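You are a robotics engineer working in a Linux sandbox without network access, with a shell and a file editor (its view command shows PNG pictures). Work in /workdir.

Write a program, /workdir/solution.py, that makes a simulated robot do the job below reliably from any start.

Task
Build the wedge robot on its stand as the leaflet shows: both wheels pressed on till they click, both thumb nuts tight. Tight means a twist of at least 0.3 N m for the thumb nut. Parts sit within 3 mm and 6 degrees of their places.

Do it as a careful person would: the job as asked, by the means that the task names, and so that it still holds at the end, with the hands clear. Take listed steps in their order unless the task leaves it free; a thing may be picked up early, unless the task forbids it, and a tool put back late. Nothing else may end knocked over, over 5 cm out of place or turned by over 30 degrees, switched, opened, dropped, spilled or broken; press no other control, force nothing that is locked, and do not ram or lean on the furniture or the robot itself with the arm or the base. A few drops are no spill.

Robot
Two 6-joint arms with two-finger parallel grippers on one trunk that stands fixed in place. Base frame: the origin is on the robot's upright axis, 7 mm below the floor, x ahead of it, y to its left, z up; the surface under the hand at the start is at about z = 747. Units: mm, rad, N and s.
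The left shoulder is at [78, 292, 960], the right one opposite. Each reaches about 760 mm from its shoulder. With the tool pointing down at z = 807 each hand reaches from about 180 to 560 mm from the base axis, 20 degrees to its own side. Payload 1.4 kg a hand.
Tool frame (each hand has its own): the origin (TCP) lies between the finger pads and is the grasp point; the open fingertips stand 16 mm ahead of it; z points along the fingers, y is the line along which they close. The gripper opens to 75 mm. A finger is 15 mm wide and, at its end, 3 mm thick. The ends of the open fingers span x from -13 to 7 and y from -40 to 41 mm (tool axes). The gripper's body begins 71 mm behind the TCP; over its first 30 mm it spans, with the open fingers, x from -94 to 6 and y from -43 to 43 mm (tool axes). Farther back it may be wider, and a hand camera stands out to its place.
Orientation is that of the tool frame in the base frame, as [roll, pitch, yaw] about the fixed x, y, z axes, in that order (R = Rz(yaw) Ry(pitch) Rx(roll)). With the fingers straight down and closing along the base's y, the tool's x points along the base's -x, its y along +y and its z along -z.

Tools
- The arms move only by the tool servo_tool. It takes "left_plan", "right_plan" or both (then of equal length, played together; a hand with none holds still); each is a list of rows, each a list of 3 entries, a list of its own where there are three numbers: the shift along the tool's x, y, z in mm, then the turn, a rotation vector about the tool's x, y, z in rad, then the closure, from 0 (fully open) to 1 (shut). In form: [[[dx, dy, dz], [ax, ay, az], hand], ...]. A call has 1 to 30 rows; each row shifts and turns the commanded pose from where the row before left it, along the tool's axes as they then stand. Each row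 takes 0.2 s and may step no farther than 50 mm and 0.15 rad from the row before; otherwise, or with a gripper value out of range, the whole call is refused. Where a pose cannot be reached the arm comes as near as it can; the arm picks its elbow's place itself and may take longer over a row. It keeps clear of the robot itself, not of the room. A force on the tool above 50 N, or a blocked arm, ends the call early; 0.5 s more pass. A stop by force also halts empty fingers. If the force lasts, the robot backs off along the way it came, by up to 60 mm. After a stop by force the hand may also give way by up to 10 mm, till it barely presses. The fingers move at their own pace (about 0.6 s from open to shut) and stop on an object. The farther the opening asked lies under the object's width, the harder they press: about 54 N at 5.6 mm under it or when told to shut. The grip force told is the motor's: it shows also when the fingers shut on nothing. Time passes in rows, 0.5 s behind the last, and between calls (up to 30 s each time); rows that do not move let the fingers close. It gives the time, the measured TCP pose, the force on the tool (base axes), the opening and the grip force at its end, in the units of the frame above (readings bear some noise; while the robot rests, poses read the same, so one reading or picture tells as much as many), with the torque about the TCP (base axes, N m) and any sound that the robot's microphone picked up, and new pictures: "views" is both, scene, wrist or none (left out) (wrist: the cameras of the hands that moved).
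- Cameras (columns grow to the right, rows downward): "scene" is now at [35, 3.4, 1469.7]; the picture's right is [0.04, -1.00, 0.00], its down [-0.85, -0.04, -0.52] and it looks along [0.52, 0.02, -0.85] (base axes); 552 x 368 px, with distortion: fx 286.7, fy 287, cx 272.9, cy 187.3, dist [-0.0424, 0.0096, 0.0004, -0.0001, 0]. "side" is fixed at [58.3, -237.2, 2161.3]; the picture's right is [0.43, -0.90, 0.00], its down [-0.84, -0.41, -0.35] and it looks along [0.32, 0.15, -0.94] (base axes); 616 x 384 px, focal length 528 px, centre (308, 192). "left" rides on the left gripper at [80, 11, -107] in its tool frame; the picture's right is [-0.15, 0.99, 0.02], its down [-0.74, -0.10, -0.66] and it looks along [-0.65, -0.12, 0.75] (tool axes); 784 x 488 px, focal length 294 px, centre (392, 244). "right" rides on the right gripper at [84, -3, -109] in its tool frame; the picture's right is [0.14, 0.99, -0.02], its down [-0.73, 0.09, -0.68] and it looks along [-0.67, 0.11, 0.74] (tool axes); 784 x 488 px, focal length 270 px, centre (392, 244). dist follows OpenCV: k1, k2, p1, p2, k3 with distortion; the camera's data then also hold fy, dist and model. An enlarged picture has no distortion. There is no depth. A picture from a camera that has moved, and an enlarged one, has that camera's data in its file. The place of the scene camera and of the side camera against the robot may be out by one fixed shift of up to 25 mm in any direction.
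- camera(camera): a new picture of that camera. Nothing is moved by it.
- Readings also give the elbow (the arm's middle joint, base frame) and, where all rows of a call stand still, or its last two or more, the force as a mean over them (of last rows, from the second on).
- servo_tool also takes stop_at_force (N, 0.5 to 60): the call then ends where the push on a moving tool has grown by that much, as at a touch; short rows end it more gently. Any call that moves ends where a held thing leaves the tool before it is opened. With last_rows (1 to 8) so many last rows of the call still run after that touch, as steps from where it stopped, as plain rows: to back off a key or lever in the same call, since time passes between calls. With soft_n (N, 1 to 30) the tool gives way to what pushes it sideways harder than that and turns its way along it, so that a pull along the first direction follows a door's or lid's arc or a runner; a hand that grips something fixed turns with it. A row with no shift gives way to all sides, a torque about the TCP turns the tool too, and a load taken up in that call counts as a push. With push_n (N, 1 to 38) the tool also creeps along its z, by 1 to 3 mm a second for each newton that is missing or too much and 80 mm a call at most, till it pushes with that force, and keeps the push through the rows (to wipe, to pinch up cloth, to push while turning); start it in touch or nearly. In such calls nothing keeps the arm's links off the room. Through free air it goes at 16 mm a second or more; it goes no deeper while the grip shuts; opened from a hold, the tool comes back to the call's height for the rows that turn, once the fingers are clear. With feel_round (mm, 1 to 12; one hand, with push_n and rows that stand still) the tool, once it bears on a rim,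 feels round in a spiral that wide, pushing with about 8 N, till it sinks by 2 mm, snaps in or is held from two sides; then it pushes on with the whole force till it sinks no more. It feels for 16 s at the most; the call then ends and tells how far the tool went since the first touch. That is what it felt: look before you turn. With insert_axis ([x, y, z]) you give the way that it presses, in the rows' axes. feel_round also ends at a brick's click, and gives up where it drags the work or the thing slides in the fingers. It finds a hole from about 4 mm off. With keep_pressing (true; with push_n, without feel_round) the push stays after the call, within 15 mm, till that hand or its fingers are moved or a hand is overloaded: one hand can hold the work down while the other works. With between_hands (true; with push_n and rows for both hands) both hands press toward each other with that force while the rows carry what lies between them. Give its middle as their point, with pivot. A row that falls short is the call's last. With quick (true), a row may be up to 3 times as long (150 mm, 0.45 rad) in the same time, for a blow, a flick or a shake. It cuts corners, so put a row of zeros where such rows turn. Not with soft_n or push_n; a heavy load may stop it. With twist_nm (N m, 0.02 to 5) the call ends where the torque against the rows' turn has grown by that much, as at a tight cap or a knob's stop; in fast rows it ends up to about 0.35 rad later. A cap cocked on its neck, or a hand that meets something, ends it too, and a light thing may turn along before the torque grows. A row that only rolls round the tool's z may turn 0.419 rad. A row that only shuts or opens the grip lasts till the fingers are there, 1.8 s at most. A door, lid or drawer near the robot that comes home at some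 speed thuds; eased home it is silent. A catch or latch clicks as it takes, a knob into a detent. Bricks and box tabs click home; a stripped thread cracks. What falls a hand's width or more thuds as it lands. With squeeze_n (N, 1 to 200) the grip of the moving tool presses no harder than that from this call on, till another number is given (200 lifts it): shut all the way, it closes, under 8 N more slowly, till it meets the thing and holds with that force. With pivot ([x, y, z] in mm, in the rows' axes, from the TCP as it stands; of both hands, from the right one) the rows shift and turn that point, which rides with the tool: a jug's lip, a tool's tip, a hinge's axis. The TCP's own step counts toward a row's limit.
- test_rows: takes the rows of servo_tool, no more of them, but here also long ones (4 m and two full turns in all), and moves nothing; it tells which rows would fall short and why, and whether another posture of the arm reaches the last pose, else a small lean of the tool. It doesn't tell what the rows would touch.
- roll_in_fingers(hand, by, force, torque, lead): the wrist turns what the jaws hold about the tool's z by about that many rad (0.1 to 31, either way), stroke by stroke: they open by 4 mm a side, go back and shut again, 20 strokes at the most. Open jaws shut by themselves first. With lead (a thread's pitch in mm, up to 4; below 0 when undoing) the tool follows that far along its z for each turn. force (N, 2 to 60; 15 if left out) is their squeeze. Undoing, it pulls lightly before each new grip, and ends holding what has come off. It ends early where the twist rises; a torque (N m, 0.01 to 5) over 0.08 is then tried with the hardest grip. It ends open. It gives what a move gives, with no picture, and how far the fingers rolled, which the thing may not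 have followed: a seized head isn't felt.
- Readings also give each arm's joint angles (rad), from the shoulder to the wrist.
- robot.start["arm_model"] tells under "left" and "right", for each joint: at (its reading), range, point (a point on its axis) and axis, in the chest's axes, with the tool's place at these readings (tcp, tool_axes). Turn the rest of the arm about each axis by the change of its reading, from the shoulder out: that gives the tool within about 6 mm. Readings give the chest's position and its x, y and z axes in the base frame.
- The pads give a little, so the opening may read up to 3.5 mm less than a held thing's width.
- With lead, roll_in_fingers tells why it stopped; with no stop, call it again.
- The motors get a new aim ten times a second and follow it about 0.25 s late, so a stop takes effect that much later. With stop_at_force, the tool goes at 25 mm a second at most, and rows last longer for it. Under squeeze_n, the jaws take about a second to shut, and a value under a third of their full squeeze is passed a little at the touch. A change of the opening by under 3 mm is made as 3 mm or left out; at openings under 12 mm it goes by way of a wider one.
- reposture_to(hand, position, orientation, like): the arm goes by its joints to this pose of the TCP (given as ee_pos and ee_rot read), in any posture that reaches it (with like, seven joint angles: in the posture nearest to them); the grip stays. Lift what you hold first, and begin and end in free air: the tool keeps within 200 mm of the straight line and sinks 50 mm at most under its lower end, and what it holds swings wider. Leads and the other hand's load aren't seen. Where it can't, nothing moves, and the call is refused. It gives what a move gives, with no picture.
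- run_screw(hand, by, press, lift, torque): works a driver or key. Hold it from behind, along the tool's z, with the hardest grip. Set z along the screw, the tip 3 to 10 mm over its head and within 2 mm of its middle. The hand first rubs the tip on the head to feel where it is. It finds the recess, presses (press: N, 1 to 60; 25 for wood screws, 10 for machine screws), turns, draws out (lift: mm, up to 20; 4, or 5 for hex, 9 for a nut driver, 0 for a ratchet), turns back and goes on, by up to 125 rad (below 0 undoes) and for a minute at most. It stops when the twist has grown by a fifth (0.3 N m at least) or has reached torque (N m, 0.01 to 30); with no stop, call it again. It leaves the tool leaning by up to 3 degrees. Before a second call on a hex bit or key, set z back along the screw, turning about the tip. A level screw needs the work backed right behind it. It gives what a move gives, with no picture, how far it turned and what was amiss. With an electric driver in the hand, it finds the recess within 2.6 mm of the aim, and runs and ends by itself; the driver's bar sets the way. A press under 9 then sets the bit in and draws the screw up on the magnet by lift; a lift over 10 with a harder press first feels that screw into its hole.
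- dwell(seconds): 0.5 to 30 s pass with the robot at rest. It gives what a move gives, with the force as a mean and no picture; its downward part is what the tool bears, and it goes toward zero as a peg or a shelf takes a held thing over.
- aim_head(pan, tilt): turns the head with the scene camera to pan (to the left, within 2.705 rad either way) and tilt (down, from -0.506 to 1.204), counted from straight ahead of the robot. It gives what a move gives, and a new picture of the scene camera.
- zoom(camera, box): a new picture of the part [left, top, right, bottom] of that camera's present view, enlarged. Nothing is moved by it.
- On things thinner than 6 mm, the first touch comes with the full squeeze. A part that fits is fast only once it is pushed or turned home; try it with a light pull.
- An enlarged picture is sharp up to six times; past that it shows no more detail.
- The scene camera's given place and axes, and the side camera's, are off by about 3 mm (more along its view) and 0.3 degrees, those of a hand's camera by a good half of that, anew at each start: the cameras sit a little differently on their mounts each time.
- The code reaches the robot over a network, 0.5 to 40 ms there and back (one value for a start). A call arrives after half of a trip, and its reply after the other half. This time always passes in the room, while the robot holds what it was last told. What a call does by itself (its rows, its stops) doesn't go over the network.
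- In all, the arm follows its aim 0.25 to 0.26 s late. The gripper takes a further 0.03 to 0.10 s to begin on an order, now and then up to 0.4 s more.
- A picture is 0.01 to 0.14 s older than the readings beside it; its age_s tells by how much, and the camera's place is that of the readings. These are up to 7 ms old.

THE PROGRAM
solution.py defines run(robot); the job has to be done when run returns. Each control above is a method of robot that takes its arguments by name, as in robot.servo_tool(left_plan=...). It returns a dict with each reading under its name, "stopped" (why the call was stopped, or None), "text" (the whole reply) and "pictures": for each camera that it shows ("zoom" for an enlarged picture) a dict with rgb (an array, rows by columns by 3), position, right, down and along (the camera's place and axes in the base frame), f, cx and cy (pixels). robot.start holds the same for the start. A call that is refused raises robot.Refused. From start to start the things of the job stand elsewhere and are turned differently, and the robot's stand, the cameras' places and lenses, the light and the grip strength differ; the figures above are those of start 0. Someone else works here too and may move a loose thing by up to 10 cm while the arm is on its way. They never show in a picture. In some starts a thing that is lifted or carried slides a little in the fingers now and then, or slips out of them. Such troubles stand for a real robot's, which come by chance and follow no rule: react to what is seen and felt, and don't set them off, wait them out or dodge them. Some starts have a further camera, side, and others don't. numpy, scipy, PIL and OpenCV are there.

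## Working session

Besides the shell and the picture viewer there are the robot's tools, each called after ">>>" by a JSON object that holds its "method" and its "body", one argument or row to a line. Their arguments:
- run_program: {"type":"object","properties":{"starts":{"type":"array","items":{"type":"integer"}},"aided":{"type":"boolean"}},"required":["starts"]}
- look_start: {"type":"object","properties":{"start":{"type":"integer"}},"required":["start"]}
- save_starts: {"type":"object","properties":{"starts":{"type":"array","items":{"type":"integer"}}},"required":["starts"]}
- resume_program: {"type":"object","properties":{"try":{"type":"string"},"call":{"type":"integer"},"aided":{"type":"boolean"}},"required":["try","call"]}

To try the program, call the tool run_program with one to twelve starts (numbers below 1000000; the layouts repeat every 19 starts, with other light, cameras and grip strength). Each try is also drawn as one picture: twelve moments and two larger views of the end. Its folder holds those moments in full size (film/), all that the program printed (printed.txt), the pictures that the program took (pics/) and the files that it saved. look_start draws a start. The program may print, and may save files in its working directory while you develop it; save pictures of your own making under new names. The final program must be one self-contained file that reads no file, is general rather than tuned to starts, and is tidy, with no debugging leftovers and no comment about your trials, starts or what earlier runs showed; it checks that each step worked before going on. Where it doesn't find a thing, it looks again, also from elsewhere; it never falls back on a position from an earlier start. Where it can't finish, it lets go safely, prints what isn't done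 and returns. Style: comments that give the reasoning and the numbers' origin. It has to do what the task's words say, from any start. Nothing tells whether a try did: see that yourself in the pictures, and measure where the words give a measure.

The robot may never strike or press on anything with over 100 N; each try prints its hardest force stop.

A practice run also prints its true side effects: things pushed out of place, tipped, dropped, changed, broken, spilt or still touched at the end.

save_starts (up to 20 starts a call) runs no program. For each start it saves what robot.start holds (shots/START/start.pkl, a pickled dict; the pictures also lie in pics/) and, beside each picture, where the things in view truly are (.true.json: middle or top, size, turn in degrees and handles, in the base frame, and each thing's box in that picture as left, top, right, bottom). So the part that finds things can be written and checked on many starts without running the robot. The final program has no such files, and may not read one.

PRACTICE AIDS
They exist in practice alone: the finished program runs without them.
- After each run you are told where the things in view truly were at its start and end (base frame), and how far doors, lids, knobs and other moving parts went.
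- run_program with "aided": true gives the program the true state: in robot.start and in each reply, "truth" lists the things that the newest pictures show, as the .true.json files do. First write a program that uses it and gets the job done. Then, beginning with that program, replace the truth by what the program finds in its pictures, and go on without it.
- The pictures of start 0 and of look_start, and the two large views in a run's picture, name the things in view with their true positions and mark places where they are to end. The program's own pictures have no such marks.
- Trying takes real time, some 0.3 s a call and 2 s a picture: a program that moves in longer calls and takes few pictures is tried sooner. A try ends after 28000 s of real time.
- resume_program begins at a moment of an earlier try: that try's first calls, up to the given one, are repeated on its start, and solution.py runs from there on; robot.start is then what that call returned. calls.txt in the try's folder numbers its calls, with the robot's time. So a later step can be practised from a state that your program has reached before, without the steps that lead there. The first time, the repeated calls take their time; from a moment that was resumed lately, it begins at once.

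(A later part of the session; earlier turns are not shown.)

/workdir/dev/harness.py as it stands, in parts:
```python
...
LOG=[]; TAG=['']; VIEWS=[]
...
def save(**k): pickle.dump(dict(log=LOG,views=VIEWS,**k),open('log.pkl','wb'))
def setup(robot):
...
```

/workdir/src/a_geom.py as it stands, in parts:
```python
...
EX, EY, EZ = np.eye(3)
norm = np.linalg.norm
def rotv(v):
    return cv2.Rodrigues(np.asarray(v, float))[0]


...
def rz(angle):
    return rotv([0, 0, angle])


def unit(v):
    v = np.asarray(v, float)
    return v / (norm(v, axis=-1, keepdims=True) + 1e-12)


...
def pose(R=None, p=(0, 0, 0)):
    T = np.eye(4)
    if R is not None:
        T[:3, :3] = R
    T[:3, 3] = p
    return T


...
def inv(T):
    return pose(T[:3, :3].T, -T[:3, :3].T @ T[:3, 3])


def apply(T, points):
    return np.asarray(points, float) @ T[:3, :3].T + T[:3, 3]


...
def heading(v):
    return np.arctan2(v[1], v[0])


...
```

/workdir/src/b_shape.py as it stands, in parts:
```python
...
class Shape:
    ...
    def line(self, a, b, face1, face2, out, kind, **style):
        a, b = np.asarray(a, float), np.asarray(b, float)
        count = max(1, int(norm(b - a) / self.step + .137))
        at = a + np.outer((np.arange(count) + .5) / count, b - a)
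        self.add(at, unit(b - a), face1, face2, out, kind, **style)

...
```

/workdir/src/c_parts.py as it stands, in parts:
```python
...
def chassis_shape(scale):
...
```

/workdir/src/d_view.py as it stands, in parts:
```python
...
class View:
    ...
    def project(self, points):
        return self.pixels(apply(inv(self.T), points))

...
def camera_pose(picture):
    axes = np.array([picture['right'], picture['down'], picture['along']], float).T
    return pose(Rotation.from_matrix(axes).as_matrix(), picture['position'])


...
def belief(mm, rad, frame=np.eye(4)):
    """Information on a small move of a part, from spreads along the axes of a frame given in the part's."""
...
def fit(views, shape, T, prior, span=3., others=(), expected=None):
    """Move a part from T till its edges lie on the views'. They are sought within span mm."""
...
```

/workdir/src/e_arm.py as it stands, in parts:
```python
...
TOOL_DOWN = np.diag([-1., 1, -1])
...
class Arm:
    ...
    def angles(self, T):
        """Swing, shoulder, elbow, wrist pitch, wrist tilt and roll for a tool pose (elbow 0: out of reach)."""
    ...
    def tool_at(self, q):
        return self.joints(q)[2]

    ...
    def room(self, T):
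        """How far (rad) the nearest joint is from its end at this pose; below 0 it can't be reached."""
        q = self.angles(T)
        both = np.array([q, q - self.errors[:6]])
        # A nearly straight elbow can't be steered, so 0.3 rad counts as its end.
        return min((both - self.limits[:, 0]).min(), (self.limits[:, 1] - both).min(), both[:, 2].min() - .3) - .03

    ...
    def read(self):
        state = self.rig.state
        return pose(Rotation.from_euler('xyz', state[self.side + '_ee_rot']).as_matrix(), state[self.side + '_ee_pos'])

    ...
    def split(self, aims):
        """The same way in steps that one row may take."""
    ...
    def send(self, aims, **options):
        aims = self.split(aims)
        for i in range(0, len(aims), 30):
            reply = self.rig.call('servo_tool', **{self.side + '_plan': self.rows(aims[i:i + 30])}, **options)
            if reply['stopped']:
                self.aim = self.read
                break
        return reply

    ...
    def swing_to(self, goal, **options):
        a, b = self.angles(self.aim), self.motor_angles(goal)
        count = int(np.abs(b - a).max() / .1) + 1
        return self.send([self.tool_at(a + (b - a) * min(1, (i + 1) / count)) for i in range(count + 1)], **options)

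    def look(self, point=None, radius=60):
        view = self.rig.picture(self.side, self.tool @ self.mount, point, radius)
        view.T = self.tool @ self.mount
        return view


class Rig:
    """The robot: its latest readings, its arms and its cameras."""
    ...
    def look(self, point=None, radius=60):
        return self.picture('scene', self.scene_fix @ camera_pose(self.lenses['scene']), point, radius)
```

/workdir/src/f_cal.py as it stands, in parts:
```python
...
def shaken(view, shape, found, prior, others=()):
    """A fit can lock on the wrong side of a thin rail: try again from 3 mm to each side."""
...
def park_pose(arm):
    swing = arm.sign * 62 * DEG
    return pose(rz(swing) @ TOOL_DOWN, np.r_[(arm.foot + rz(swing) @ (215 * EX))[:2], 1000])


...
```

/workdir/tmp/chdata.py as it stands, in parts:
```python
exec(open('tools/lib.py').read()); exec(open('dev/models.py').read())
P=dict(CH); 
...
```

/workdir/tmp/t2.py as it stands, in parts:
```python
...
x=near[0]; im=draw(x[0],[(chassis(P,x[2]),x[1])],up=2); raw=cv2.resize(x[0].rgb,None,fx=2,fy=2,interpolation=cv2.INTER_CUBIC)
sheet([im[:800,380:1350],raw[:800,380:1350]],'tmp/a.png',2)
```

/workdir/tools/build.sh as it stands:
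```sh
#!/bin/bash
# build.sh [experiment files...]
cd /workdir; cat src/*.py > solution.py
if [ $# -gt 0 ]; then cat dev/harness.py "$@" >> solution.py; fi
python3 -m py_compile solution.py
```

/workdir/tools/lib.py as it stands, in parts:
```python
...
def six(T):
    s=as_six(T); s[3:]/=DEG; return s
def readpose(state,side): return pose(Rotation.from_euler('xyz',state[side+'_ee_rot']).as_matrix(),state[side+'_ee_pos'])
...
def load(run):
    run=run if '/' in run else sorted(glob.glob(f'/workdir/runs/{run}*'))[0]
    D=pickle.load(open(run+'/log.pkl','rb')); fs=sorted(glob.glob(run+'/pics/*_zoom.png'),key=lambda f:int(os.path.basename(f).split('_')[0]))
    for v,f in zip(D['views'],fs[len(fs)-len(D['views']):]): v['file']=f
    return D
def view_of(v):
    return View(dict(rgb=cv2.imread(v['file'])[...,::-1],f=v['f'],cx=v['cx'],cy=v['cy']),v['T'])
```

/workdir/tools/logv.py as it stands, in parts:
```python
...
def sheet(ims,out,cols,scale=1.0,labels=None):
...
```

```bash
cd /workdir; cat runs/007_start2/dev.txt
```

```text
[5] rough [404.47 -83.3  780.83  -0.16   0.33 -81.81]
[36] scale 0.9959145676665264 place [419.93 -72.45 768.41   0.     0.   -81.2 ] time 89.41205644607544 scenefix [ 0.9  14.08 14.09] [0.04 0.01 0.6 ]
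[36] left [ 0.66 -0.74  0.2   0.29  0.48 -8.02  0.15  0.76  0.68] [-1.01 -0.57  0.66]
[36] right [ 0.81 -1.77  0.59 -0.79  2.36 -0.81  0.88 -0.04  0.31] [1.06 0.52 0.44]
[36] [0.74 0.78 0.87 0.75 0.71 0.72 0.72 0.73 0.81 0.79 0.76 0.77 0.73 0.57] [0.4  0.55 0.62 0.13 0.09 0.26]
[36] [ 19.99 264.03 252.29  74.01] [ -43.99    0.05 -166.24] [ 60.  300.  959.8] [[-3.02 -1.54 -0.2  -1.3  -1.54 -2.06]
 [ 2.58  2.06  2.81  1.78  1.54  2.06]] [[-2.58 -1.54 -0.21 -1.3  -1.54 -2.06]
 [ 3.02  2.06  2.81  1.78  1.54  2.06]] ['position', 'right', 'down', 'along', 'f', 'cx', 'cy', 'fy', 'dist', 'model', 'age_s', 'rgb']
[36] face 0.19157106587018793 [ 0.59  0.53  1.51  1.54  1.31 -0.36]
[45] side 0.17559535454889622 [ 0.61  0.34  1.79  1.51  1.3  -1.85]
[54] side2 0.14831543744068768 [0.55 0.41 1.42 1.6  1.33 1.05]
[64] 0.2501543806537796
```

```bash
cd /workdir && cat >> tools/lib.py <<'EOF'
class FakeRobot:
    class Refused(Exception): pass
    def __init__(s,n): s.start=pickle.load(open(f'/workdir/shots/{n}/start.pkl','rb'))
EOF
cat > tmp/t4.py <<'EOF'
exec(open('tools/lib.py').read())
D=load('007'); rig=Rig(FakeRobot(2)); L=rig.arms[0]
vs=[v for v in D['views'] if v['tag']=='hand']
sheet([view_of(vs[i]).rgb for i in (0,2,4,5,7,9,10,12,14)],'tmp/a.png',3,1.1)
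def data(tag):
    E=[e for e in D['log'] if e['tag']==tag and e['name']=='servo_tool']
    return np.array([L.angles(e['aim']['left']) for e in E]),np.array([L.angles(readpose(e['state'],'left')) for e in E]),np.array([readpose(e['state'],'left')[:3,3]-e['aim']['left'][:3,3] for e in E])
for tag in dict.fromkeys(e['tag'] for e in D['log']):
    if tag in('','hand'): continue
    a,r,p=data(tag); print(tag,'mrad mean',(r-a).mean(0)*1e3,'sd',(r-a).std(0)*1e3,'pos',p.mean(0),p.std(0))
a,r,p=data('steps2')
im=np.full((1200,1600,3),255,np.uint8)
for j in range(6):
    for x,c in((a,(255,0,0)),(r,(0,0,255))):
        pts=np.c_[np.arange(len(x))*15+10,200*j+100-(x[:,j]-x[:,j].mean())/a[:,j].std()*38].astype(np.int32); cv2.polylines(im,[pts],False,c,1,cv2.LINE_AA)
    cv2.putText(im,f'sd {a[:,j].std()*1e3:.1f} mrad',(1480,200*j+20),0,.45,(0,0,0))
sheet([im],'tmp/b.png',1)
m=chassis_shape(D['scale']); T=D['place']; out=[]
for v in D['views']:
    if v['tag']=='steps':
        V=view_of(v); F=fit([V],m,T,belief(10,.1),3)
        if not out: F=shaken(V,m,F,belief(10,.1))
        T=F.T; out.append(six(inv(v['tool']['left'])@D['place']@inv(F.T)@v['tool']['left']))
print('true vs read',np.mean(out,0),np.std(out,0))
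EOF
python3 tmp/t4.py
```

```text
steps mrad mean [ 1.1   2.51  2.35 -1.25  3.22 -0.78] sd [1.63 3.98 7.1  5.42 4.35 3.58] pos [-0.49  0.48 -1.95] [0.73 0.88 1.44]
steps2 mrad mean [ 1.6   2.44  0.71  0.13  2.02 -1.15] sd [1.54 3.63 8.99 6.27 3.04 3.5 ] pos [-0.14  0.75 -1.46] [0.79 0.76 1.51]
still mrad mean [ 1.1   1.2   7.74 -5.3   4.81 -1.87] sd [0. 0. 0. 0. 0. 0.] pos [-0.89  0.45 -2.73] [0. 0. 0.]
dither2_10_1 mrad mean [ 1.16  0.7   1.25  0.21  2.26 -1.07] sd [1.08 1.95 5.23 3.59 1.47 1.82] pos [-0.26  0.5  -0.75] [0.59 0.5  1.35]
dither4_10_1 mrad mean [ 0.5   3.27 -4.76  4.32  1.89 -0.59] sd [1.91 2.07 4.15 2.39 1.25 2.95] pos [-0.25  0.13 -0.46] [0.85 0.78 1.29]
dither2_20_1 mrad mean [ 2.43  6.4  -8.59  7.1   2.86  0.19] sd [0.84 1.99 6.28 4.46 2.18 1.68] pos [ 0.24  0.84 -1.07] [0.61 0.54 1.67]
dither4_20_1 mrad mean [ 0.91  6.16 -7.98  9.05  2.32 -2.27] sd [0.55 1.63 4.45 2.37 1.17 1.  ] pos [-0.74  0.71 -1.12] [0.38 0.48 0.98]
dither2_10_2 mrad mean [ 1.97  5.96 -9.04  8.16  2.9   0.11] sd [0.66 3.9  7.69 4.95 1.55 1.81] pos [ 0.03  0.71 -0.74] [0.57 0.35 1.49]
true vs read [ 1.88  0.23  0.73  0.08 -0.03 -0.02] [0.67 0.63 0.21 0.05 0.05 0.1 ]
```

View /workdir/tmp/a.png

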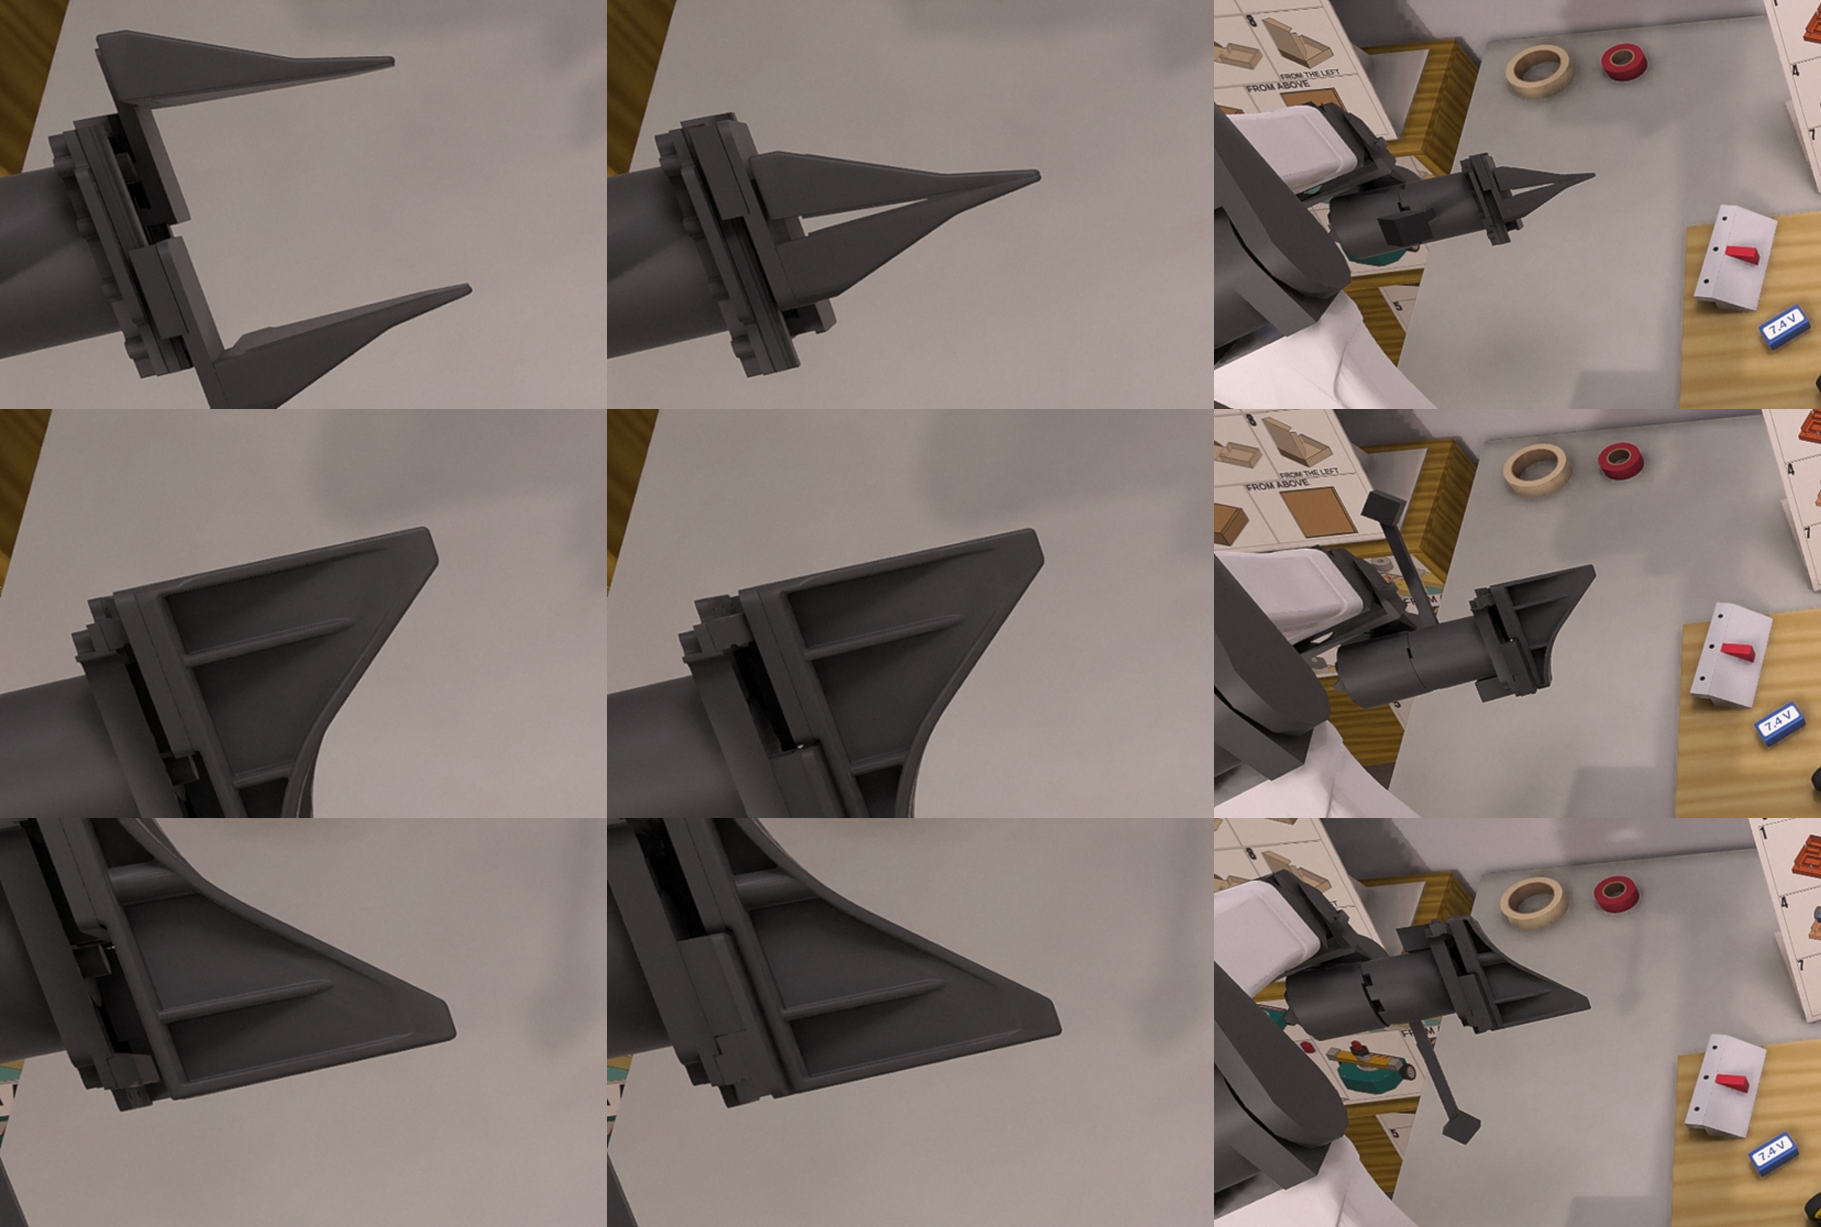

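View /workdir/tmp/b.png

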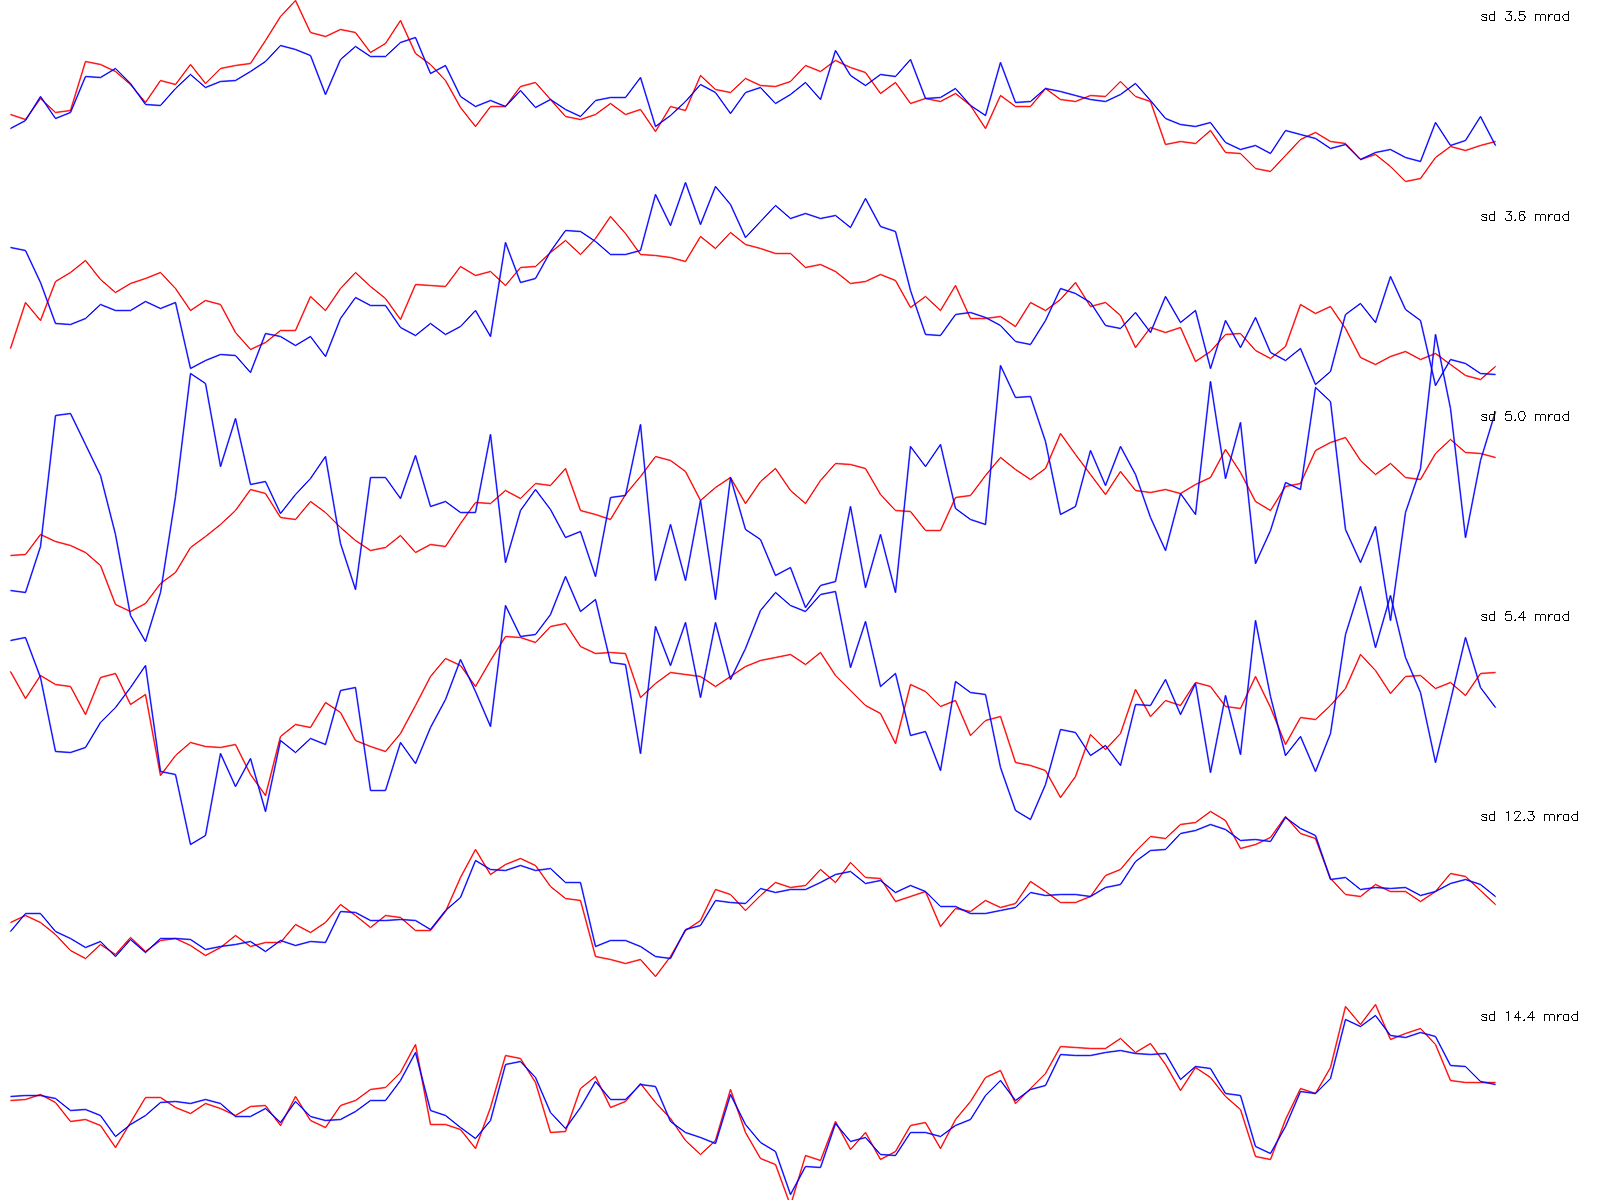

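```bash
cd /workdir && cat > tmp/t5.py <<'EOF'
exec(open('tools/lib.py').read())
D=load('007'); rig=Rig(FakeRobot(2)); L=rig.arms[0]
E=[e for e in D['log'] if e['tag'] in('steps','steps2') and e['name']=='servo_tool']
a=np.array([L.angles(e['aim']['left']) for e in E])*1e3; r=np.array([L.angles(readpose(e['state'],'left')) for e in E])*1e3
da=np.diff(a,axis=0);dr=np.diff(r,axis=0);err=(r-a)-(r-a).mean(0)
for j in range(6):
    X=np.c_[da[1:],err[1:-1],dr[:-1,j],np.ones(len(da)-1)]; b=np.linalg.lstsq(X,dr[1:,j],rcond=None)[0]; print(j,'da',b[:6],'err',b[6:12],'prev',b[12:13],'res',np.std(dr[1:,j]-X@b).round(2),np.std(dr[:,j]).round(2))
B=rz(-a[0,0]/1e3)
A=np.array([B@e['aim']['left'][:3,3] for e in E]);Rr=np.array([B@readpose(e['state'],'left')[:3,3] for e in E])
dA=np.diff(A,axis=0);dR=np.diff(Rr,axis=0);er=Rr-A-(Rr-A).mean(0)
for j in range(3):
    X=np.c_[dA[1:],er[1:-1],er[:-2]]; b=np.linalg.lstsq(X,dR[1:,j],rcond=None)[0]; print('xyz'[j],b,np.std(dR[1:,j]-X@b).round(2),er[:,j].std().round(2))
for i in range(50,66): print(dA[i],dR[i],er[i+1],np.array(E[i+1]['state']['left_force']),round(E[i+1]['state']['t']-E[i]['state']['t'],1))
m=chassis_shape(D['scale']); T=D['place']; out=[]
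for v in D['views']:
    if v['tag']=='steps':
        V=view_of(v); F=fit([V],m,T,belief(10,.1),3)
        if not out: F=shaken(V,m,F,belief(10,.1))
        T=F.T; out.append((L.angles(D['place']@inv(F.T)@v['tool']['left'])-L.angles(v['tool']['left']))*1e3)
out=np.array(out); out-=out.mean(0); print('play sd',out.std(0)); print(np.c_[out[1:,0],dr[:39,0]].T.round(1))
EOF
python3 tmp/t5.py
```

```text
0 da [ 0.58 -0.02  0.05  0.01 -0.03  0.  ] err [-0.41  0.02  0.03  0.06 -0.02 -0.02] prev [-0.2] res 1.11 1.77
1 da [-0.28 -0.03  0.06 -0.    0.01  0.02] err [-0.04 -0.3  -0.19 -0.25  0.02  0.01] prev [-0.12] res 2.05 2.77
2 da [ 0.74  0.97  0.6   0.19  0.03 -0.06] err [-0.09 -0.09 -0.06  0.68  0.11 -0.15] prev [-0.03] res 7.0 9.08
3 da [-0.48 -0.52  0.1   0.72 -0.01  0.05] err [-0.02  0.03 -0.36 -1.12 -0.05  0.12] prev [-0.04] res 5.39 8.05
4 da [-0.09 -0.08 -0.03 -0.05  0.61 -0.01] err [-0.1  -0.1  -0.04 -0.   -0.62  0.06] prev [-0.15] res 1.96 4.67
5 da [-0.09 -0.01  0.04 -0.02 -0.02  0.77] err [ 0.07  0.07  0.01 -0.07 -0.   -0.69] prev [-0.01] res 2.03 9.18
x [ 0.88 -0.01 -0.04 -0.68  0.02  0.05  0.24  0.07 -0.03] 0.59 0.74
y [-0.04  0.69 -0.01 -0.01 -0.48  0.02 -0.11  0.15  0.03] 0.54 0.86
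z [ 0.16 -0.01  0.49 -0.19  0.12 -0.5   0.19 -0.09  0.02] 1.23 1.5
[ 2.    0.47 -0.97] [ 2.25 -0.62 -1.3 ] [ 0.65 -1.18  2.12] [ 4.9 -4.1  1. ] 0.9
[-0.96 -0.41  0.3 ] [-3.23  0.79 -3.6 ] [-1.62  0.02 -1.78] [-1.7  0.7 -1. ] 0.9
[-1.15  1.25  0.22] [-1.04  0.66 -1.1 ] [-1.51 -0.56 -3.1 ] [ 1.2 -1.5 -0.2] 1.0
[-0.19 -0.24 -0.72] [0.  0.  0.1] [-1.32 -0.32 -2.29] [ 0.6 -1.  -0.1] 0.9
[-0.43  0.23 -0.3 ] [-0.14  0.    2.4 ] [-1.03 -0.55  0.42] [-0.4  1.1 -0.1] 0.9
[-0.3  -0.59  0.66] [-0.64 -0.2  -1.6 ] [-1.38 -0.16 -1.84] [-1.8  1.4 -0.4] 1.0
[0.61 0.78 0.27] [1.49 0.32 3.  ] [-0.49 -0.62  0.89] [-2.2  0.6  0.6] 0.9
[ 0.7   0.89 -0.21] [ 1.3  1.1 -1.7] [ 0.11 -0.42 -0.6 ] [-1.2  0.1 -0.1] 0.9
[-1.69  0.88  0.09] [-1.56  0.04  1.  ] [ 0.24 -1.26  0.3 ] [ 0.7 -1.5  0.7] 1.0
[-0.01  0.2  -0.04] [ 0.15  0.28 -0.1 ] [ 0.39 -1.18  0.25] [ 0.  -0.2  1.5] 1.0
[-1.12 -1.44 -2.19] [-1.29 -0.67 -1.1 ] [ 0.23 -0.42  1.34] [-0.5  0.3 -0.6] 0.9
[-0.35 -0.82  0.85] [-0.19 -1.83  0.2 ] [ 0.39 -1.43  0.69] [ 3.8 -2.4  0.1] 0.9
[ 0.84 -0.36 -0.63] [ 0.57 -0.01  0.8 ] [ 0.12 -1.09  2.12] [ 1.6 -1.5  0.5] 1.1
[ 1.27  0.52 -0.12] [1.22 0.75 0.6 ] [ 0.07 -0.86  2.84] [-1.1  0.9  0.4] 0.9
[ 0.89 -0.19  1.15] [ 0.    0.14 -3.2 ] [-0.82 -0.53 -1.51] [ 0.9 -0.5 -0.7] 1.0
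[ 0.23 -0.17  0.34] [0. 0. 0.] [-1.05 -0.36 -1.85] [ 0.6 -0.1  0.8] 0.9
play sd [1.82 1.48 2.82 2.11 0.91 0.93]
[[-2.7  1.3  1.5 -0.5  0.9  1.8  0.4 -2.  -1.5  2.1 -0.9 -1.9 -1.2  0.7  0.6  3.3  1.6  2.3  0.9  0.3  3.4  1.5  2.8  1.5  2.1  1.8 -0.9 -2.8 -2.  -2.5 -1.5 -2.8  0.
  -2.2 -1.7 -1.6  0.8  0.4 -0. ]
 [ 1.4  3.8 -3.9 -0.3  1.9 -1.4 -1.3  1.4  2.5 -0.4 -4.   3.1  1.5 -0.9 -1.9  0.2 -2.7  1.3 -2.8  1.3  0.5 -3.   2.  -2.9  1.3 -0.6 -0.1  2.5  2.1  0.1  0.4 -0.3  2.2
  -2.7  2.5 -0.6 -0.1 -2.6  0.4]]
```

```bash
cd /workdir && cat >> tools/lib.py <<'EOF'
def plane_img(V,T,xr,yr,res,grid=10,gain=1.):
    gx=np.arange(xr[0],xr[1],1/res)+.5/res; gy=np.arange(yr[0],yr[1],1/res)+.5/res; X,Y=np.meshgrid(gx,gy)
    im=cv2.remap(V.rgb,V.project(apply(T,np.dstack([X,Y,0*X]))).astype(np.float32),None,cv2.INTER_CUBIC)
    im=np.clip(im*gain,0,255).astype(np.uint8); o=im.copy()
    for k in range(-500,500,grid):
        u=int((k-xr[0])*res);v=int((k-yr[0])*res); cv2.line(o,(u,0),(u,9999),(0,255,255),1); cv2.line(o,(0,v),(9999,v),(0,255,255),1)
    im=cv2.addWeighted(im,.8,o,.2,0)
    for k in range(-500,500,grid):
        u=int((k-xr[0])*res);v=int((k-yr[0])*res); cv2.putText(im,str(k),(u-8,im.shape[0]-4),0,.35,(255,0,0),1); cv2.putText(im,str(k),(2,v+3),0,.35,(255,0,0),1)
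    return im
EOF
cat > tmp/t4.py <<'EOF'
exec(open('tools/lib.py').read())
D=load('007')
vs=[v for v in D['views'] if v['tag']=='hand']
XZ=pose(np.c_[EX,EZ,-EY]);YZ=pose(np.c_[EY,EZ,EX],[5,0,0])
ims=[plane_img(view_of(vs[7]),vs[7]['tool']['left']@XZ,(-80,20),(-80,25),6,gain=1.5),plane_img(view_of(vs[0]),vs[0]['tool']['left']@YZ,(-65,60),(-80,25),6,gain=1.5),
 plane_img(view_of(vs[9]),vs[9]['tool']['left']@XZ,(-120,130),(-220,30),2.5,20,gain=1.5),view_of(vs[1]).rgb]
sheet(ims,'tmp/a.png',2)
# shelf corners from the scene camera
for n in (2,5,10):
    p=FakeRobot(n).start['pictures']; print(n,[ (k,six(inv(readpose(FakeRobot(n).start,k))@camera_pose(p[k]))) for k in('left','right')])
EOF
python3 tmp/t4.py
```

```text
2 [('left', array([  83.05,    5.01, -106.02,  -32.65,  -35.22,   92.73])), ('right', array([  86.22,  -10.86, -110.16,  -28.6 ,  -31.83,   81.56]))]
5 [('left', array([  84.17,    2.94, -108.62,  -27.29,  -37.09,   86.06])), ('right', array([  77.18,  -11.44, -108.01,  -27.77,  -25.44,   87.4 ]))]
10 [('left', array([  79.99,    3.84, -105.62,  -30.39,  -33.99,   86.53])), ('right', array([  85.76,   -3.22, -109.07,  -28.4 ,  -24.7 ,   81.53]))]
```

View /workdir/tmp/a.png

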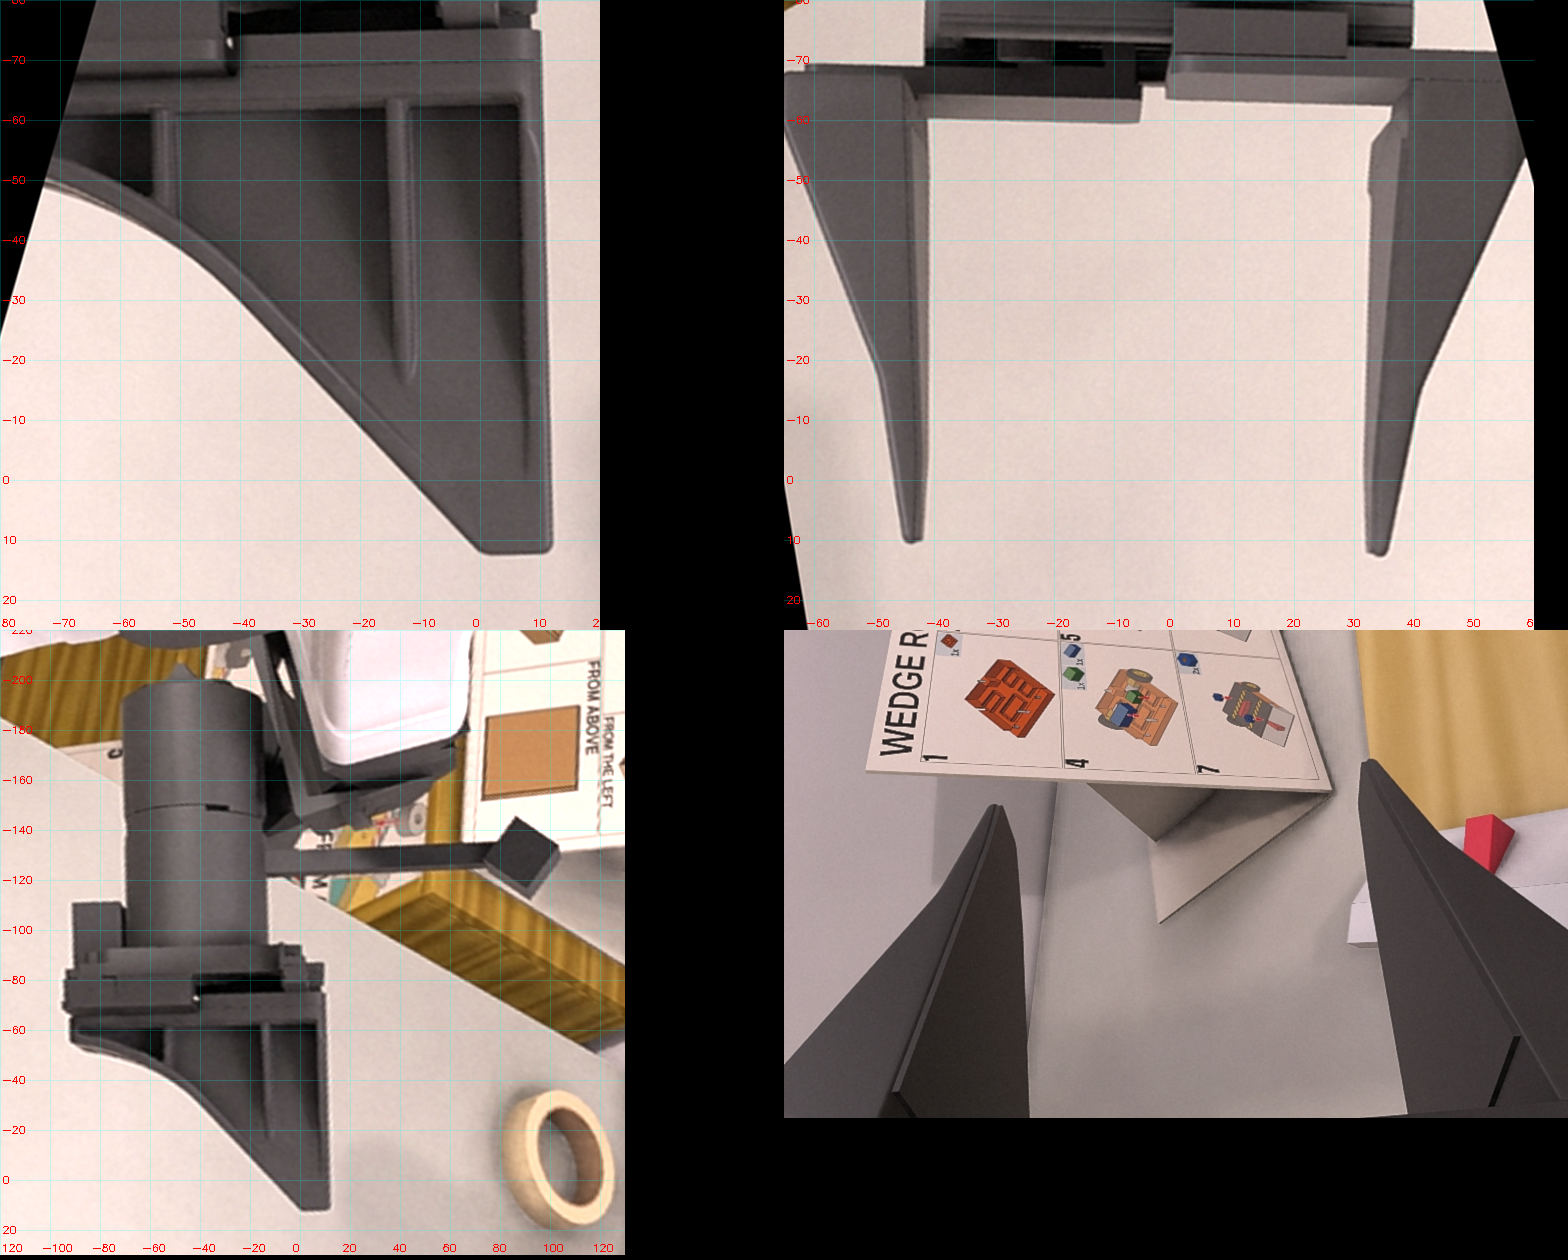

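```bash
cd /workdir && cat > dev/x2.py <<'EOF'
def run(robot):
    try:
        rig,cal=setup(robot); L,R=rig.arms; C=cal.place; rng=np.random.default_rng(0)
        TAG[0]='whole'; rig.look(); tr={(t['name'],t['centre'][1]):t for e in LOG for t in e['truth'] or []}
        tr=[t for t in tr.values() if t['name'].split()[-1] not in('board','leaflet','chassis')]
        for t in tr:
            TAG[0]=t; rig.look(np.array(t['centre']),max(t['size'])*.6+10)
        for A in (L,R):
            for t in tr:
                c=np.array(t['centre']); TAG[0]=t
                if (c[1]>C[1,3])!=(A is L): continue
                head=heading(c-A.foot); n=0
                for k in range(400):
                    low=n%2==1; yaw=head+rng.uniform(-2,2)
                    Rm=rotv(rz(head)@[rng.uniform(-.2,.2),-rng.uniform(0,.3),0])@rz(yaw)@TOOL_DOWN@rotv([0,-rng.uniform(.5,.8)*low,0])
                    p=c+[0,0,45]+rz(yaw)@[-rng.uniform(0,50) if low else rng.uniform(0,40),0,0]; p[2]=max(p[2],C[2,3]+(55 if norm((p-C[:3,3])[:2])<190 else 38))
                    T=pose(Rm,p); cam=apply(T,[95,0,-118])
                    if A.room(T)<0 or cam[0]<215 or p[0]<230 or cam[2]<C[2,3]+70 or (np.array([-Rm[2,1],Rm[2,1]])*40>8).any(): continue
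                    up=lambda T:A.tool_at(A.angles(T)+[0,-.25,0,0,0,0])
                    A.swing_to(up(A.tool)); A.swing_to(up(T)); A.swing_to(T); A.look(c,max(t['size'])*.55+8); n+=1
                    if n==6: break
            A.swing_to(up(A.tool)); A.swing_to(park_pose(A))
    finally: save(place=cal.place,scale=cal.scale)
EOF
tools/build.sh dev/x2.py
```

```text
(no output)
```

>>> {"method": "run_program", "body": {
  "starts": [4,18],
  "aided": true
}}

```text
start 4: the program ran to its end; ended at 533 s after 296 calls; force stops 0; side effects: none; picture: runs/008_start4/film.png
truly, at the start (base frame, mm): gear motor middle [409.0, 137.0, 754.0], turned -118.0 degrees; gear motor middle [419.0, -168.0, 754.0], turned 122.0 degrees; battery pack middle [338.0, 117.0, 754.0], turned -67.0 degrees; radio receiver middle [305.0, -245.0, 753.0], turned -25.0 degrees; front ramp middle [538.0, 144.0, 759.0], turned -110.0 degrees; top plate middle [527.0, -359.0, 754.0], turned -171.0 degrees; robot wheel middle [341.0, 191.0, 767.0], turned -7.0 degrees; robot wheel middle [330.0, -202.0, 767.0], turned 178.0 degrees; thumb nut middle [264.0, -381.0, 751.0], turned 166.0 degrees; thumb nut middle [435.0, 271.0, 751.0], turned -40.0 degrees
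truly, at the end (base frame, mm): gear motor middle [409.0, 137.0, 754.0], turned -118.0 degrees; gear motor middle [419.0, -168.0, 754.0], turned 122.0 degrees; battery pack middle [338.0, 117.0, 754.0], turned -67.0 degrees; radio receiver middle [305.0, -245.0, 753.0], turned -25.0 degrees; front ramp middle [538.0, 144.0, 759.0], turned -110.0 degrees; top plate middle [527.0, -359.0, 754.0], turned -171.0 degrees; robot wheel middle [341.0, 191.0, 767.0], turned -7.0 degrees; robot wheel middle [331.0, -202.0, 767.0], turned 178.0 degrees; thumb nut middle [264.0, -381.0, 751.0], turned 166.0 degrees; thumb nut middle [435.0, 271.0, 751.0], turned -40.0 degrees

start 18: the program ran to its end; ended at 512 s after 296 calls; force stops 0; side effects: none; picture: runs/008_start18/film.png
truly, at the start (base frame, mm): gear motor middle [396.0, 128.0, 768.0], turned 167.0 degrees; gear motor middle [354.0, -144.0, 768.0], turned -35.0 degrees; battery pack middle [393.0, 199.0, 768.0], turned 6.0 degrees; radio receiver middle [286.0, -84.0, 767.0], turned 107.0 degrees; front ramp middle [551.0, 280.0, 773.0], turned -164.0 degrees; top plate middle [438.0, -359.0, 768.0], turned 101.0 degrees; robot wheel middle [316.0, 161.0, 780.0], turned 115.0 degrees; robot wheel middle [287.0, -193.0, 780.0], turned -114.0 degrees; thumb nut middle [297.0, -122.0, 765.0], turned 85.0 degrees; thumb nut middle [298.0, 14.0, 765.0], turned -65.0 degrees; robot chassis middle [397.0, -13.0, 797.0], turned -94.0 degrees; wedge work board middle [388.0, -12.0, 766.0], turned -94.0 degrees
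truly, at the end (base frame, mm): gear motor middle [396.0, 128.0, 768.0], turned 167.0 degrees; gear motor middle [354.0, -144.0, 768.0], turned -35.0 degrees; battery pack middle [393.0, 199.0, 768.0], turned 6.0 degrees; radio receiver middle [286.0, -84.0, 767.0], turned 107.0 degrees; front ramp middle [551.0, 280.0, 773.0], turned -164.0 degrees; top plate middle [438.0, -359.0, 768.0], turned 101.0 degrees; robot wheel middle [316.0, 161.0, 780.0], turned 115.0 degrees; robot wheel middle [287.0, -193.0, 780.0], turned -114.0 degrees; thumb nut middle [297.0, -122.0, 765.0], turned 85.0 degrees; thumb nut middle [298.0, 14.0, 765.0], turned -65.0 degrees
```

```bash
cd /workdir; cat runs/008_*/dev.txt; cat > tmp/t4.py <<'EOF'
exec(open('tools/lib.py').read())
ims=[];lab=[]
for r in ('008_start4','008_start18'):
    D=load(r)
    for name,k in (('ramp',3),('nut',1),('wheel',2)):
        vs=[v for v in D['views'] if type(v['tag'])==dict and name in v['tag']['name'] and v['camera']!='scene']
        vs.sort(key=lambda v:unit(v['T'][:3,3]-v['tag']['centre'])[2])
        ims+=[view_of(v).rgb for v in vs[:k]]; lab+=[v['n'] for v in vs[:k]]
sheet(ims,'tmp/a.png',3,.7,lab)
EOF
python3 tmp/t4.py
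```

```text
[5] rough [414.15  -4.66 745.82  -0.04  -0.02 -93.83]
[36] scale 0.9340100853055795 place [394.46 -11.33 774.35  -0.    -0.   -92.99] time 89.3334105014801 scenefix [-9.59 -6.92  9.56] [0.27 0.23 0.88]
[36] left [ 0.4   1.51 -1.14  1.77 -1.62 -2.69 -0.61  0.91  1.3 ] [ 2.92  0.26 -1.64]
[36] right [ 0.88  0.65 -0.93  0.22  1.85 -6.09  0.23  0.64  0.44] [0.8  1.73 1.53]
[36] [0.69 0.75 0.82 0.72 0.75 0.74 0.69 0.73 0.79 0.78 0.75 0.81 0.74 0.57] [0.61 0.72 0.78 0.13 0.13 0.21]
[5] rough [429.72  -1.32 769.88  -0.21   0.29 -92.  ]
[36] scale 0.9837658252891763 place [430.01  -5.11 761.27  -0.    -0.   -91.25] time 88.24340462684631 scenefix [-9.87 -3.9   9.16] [-0.08 -0.08  0.75]
[36] left [-0.03 -0.32  0.27  2.09 -1.73 -1.    0.22  0.35  0.91] [-2.22  0.84  0.61]
[36] right [ 0.78 -0.74  0.28  1.23  1.72  0.75  0.58  0.37  0.66] [ 1.29 -0.24  1.53]
[36] [0.72 0.78 0.83 0.72 0.74 0.73 0.68 0.7  0.75 0.79 0.65 0.78 0.74 0.5 ] [0.53 0.63 0.69 0.12 0.1  0.18]
```

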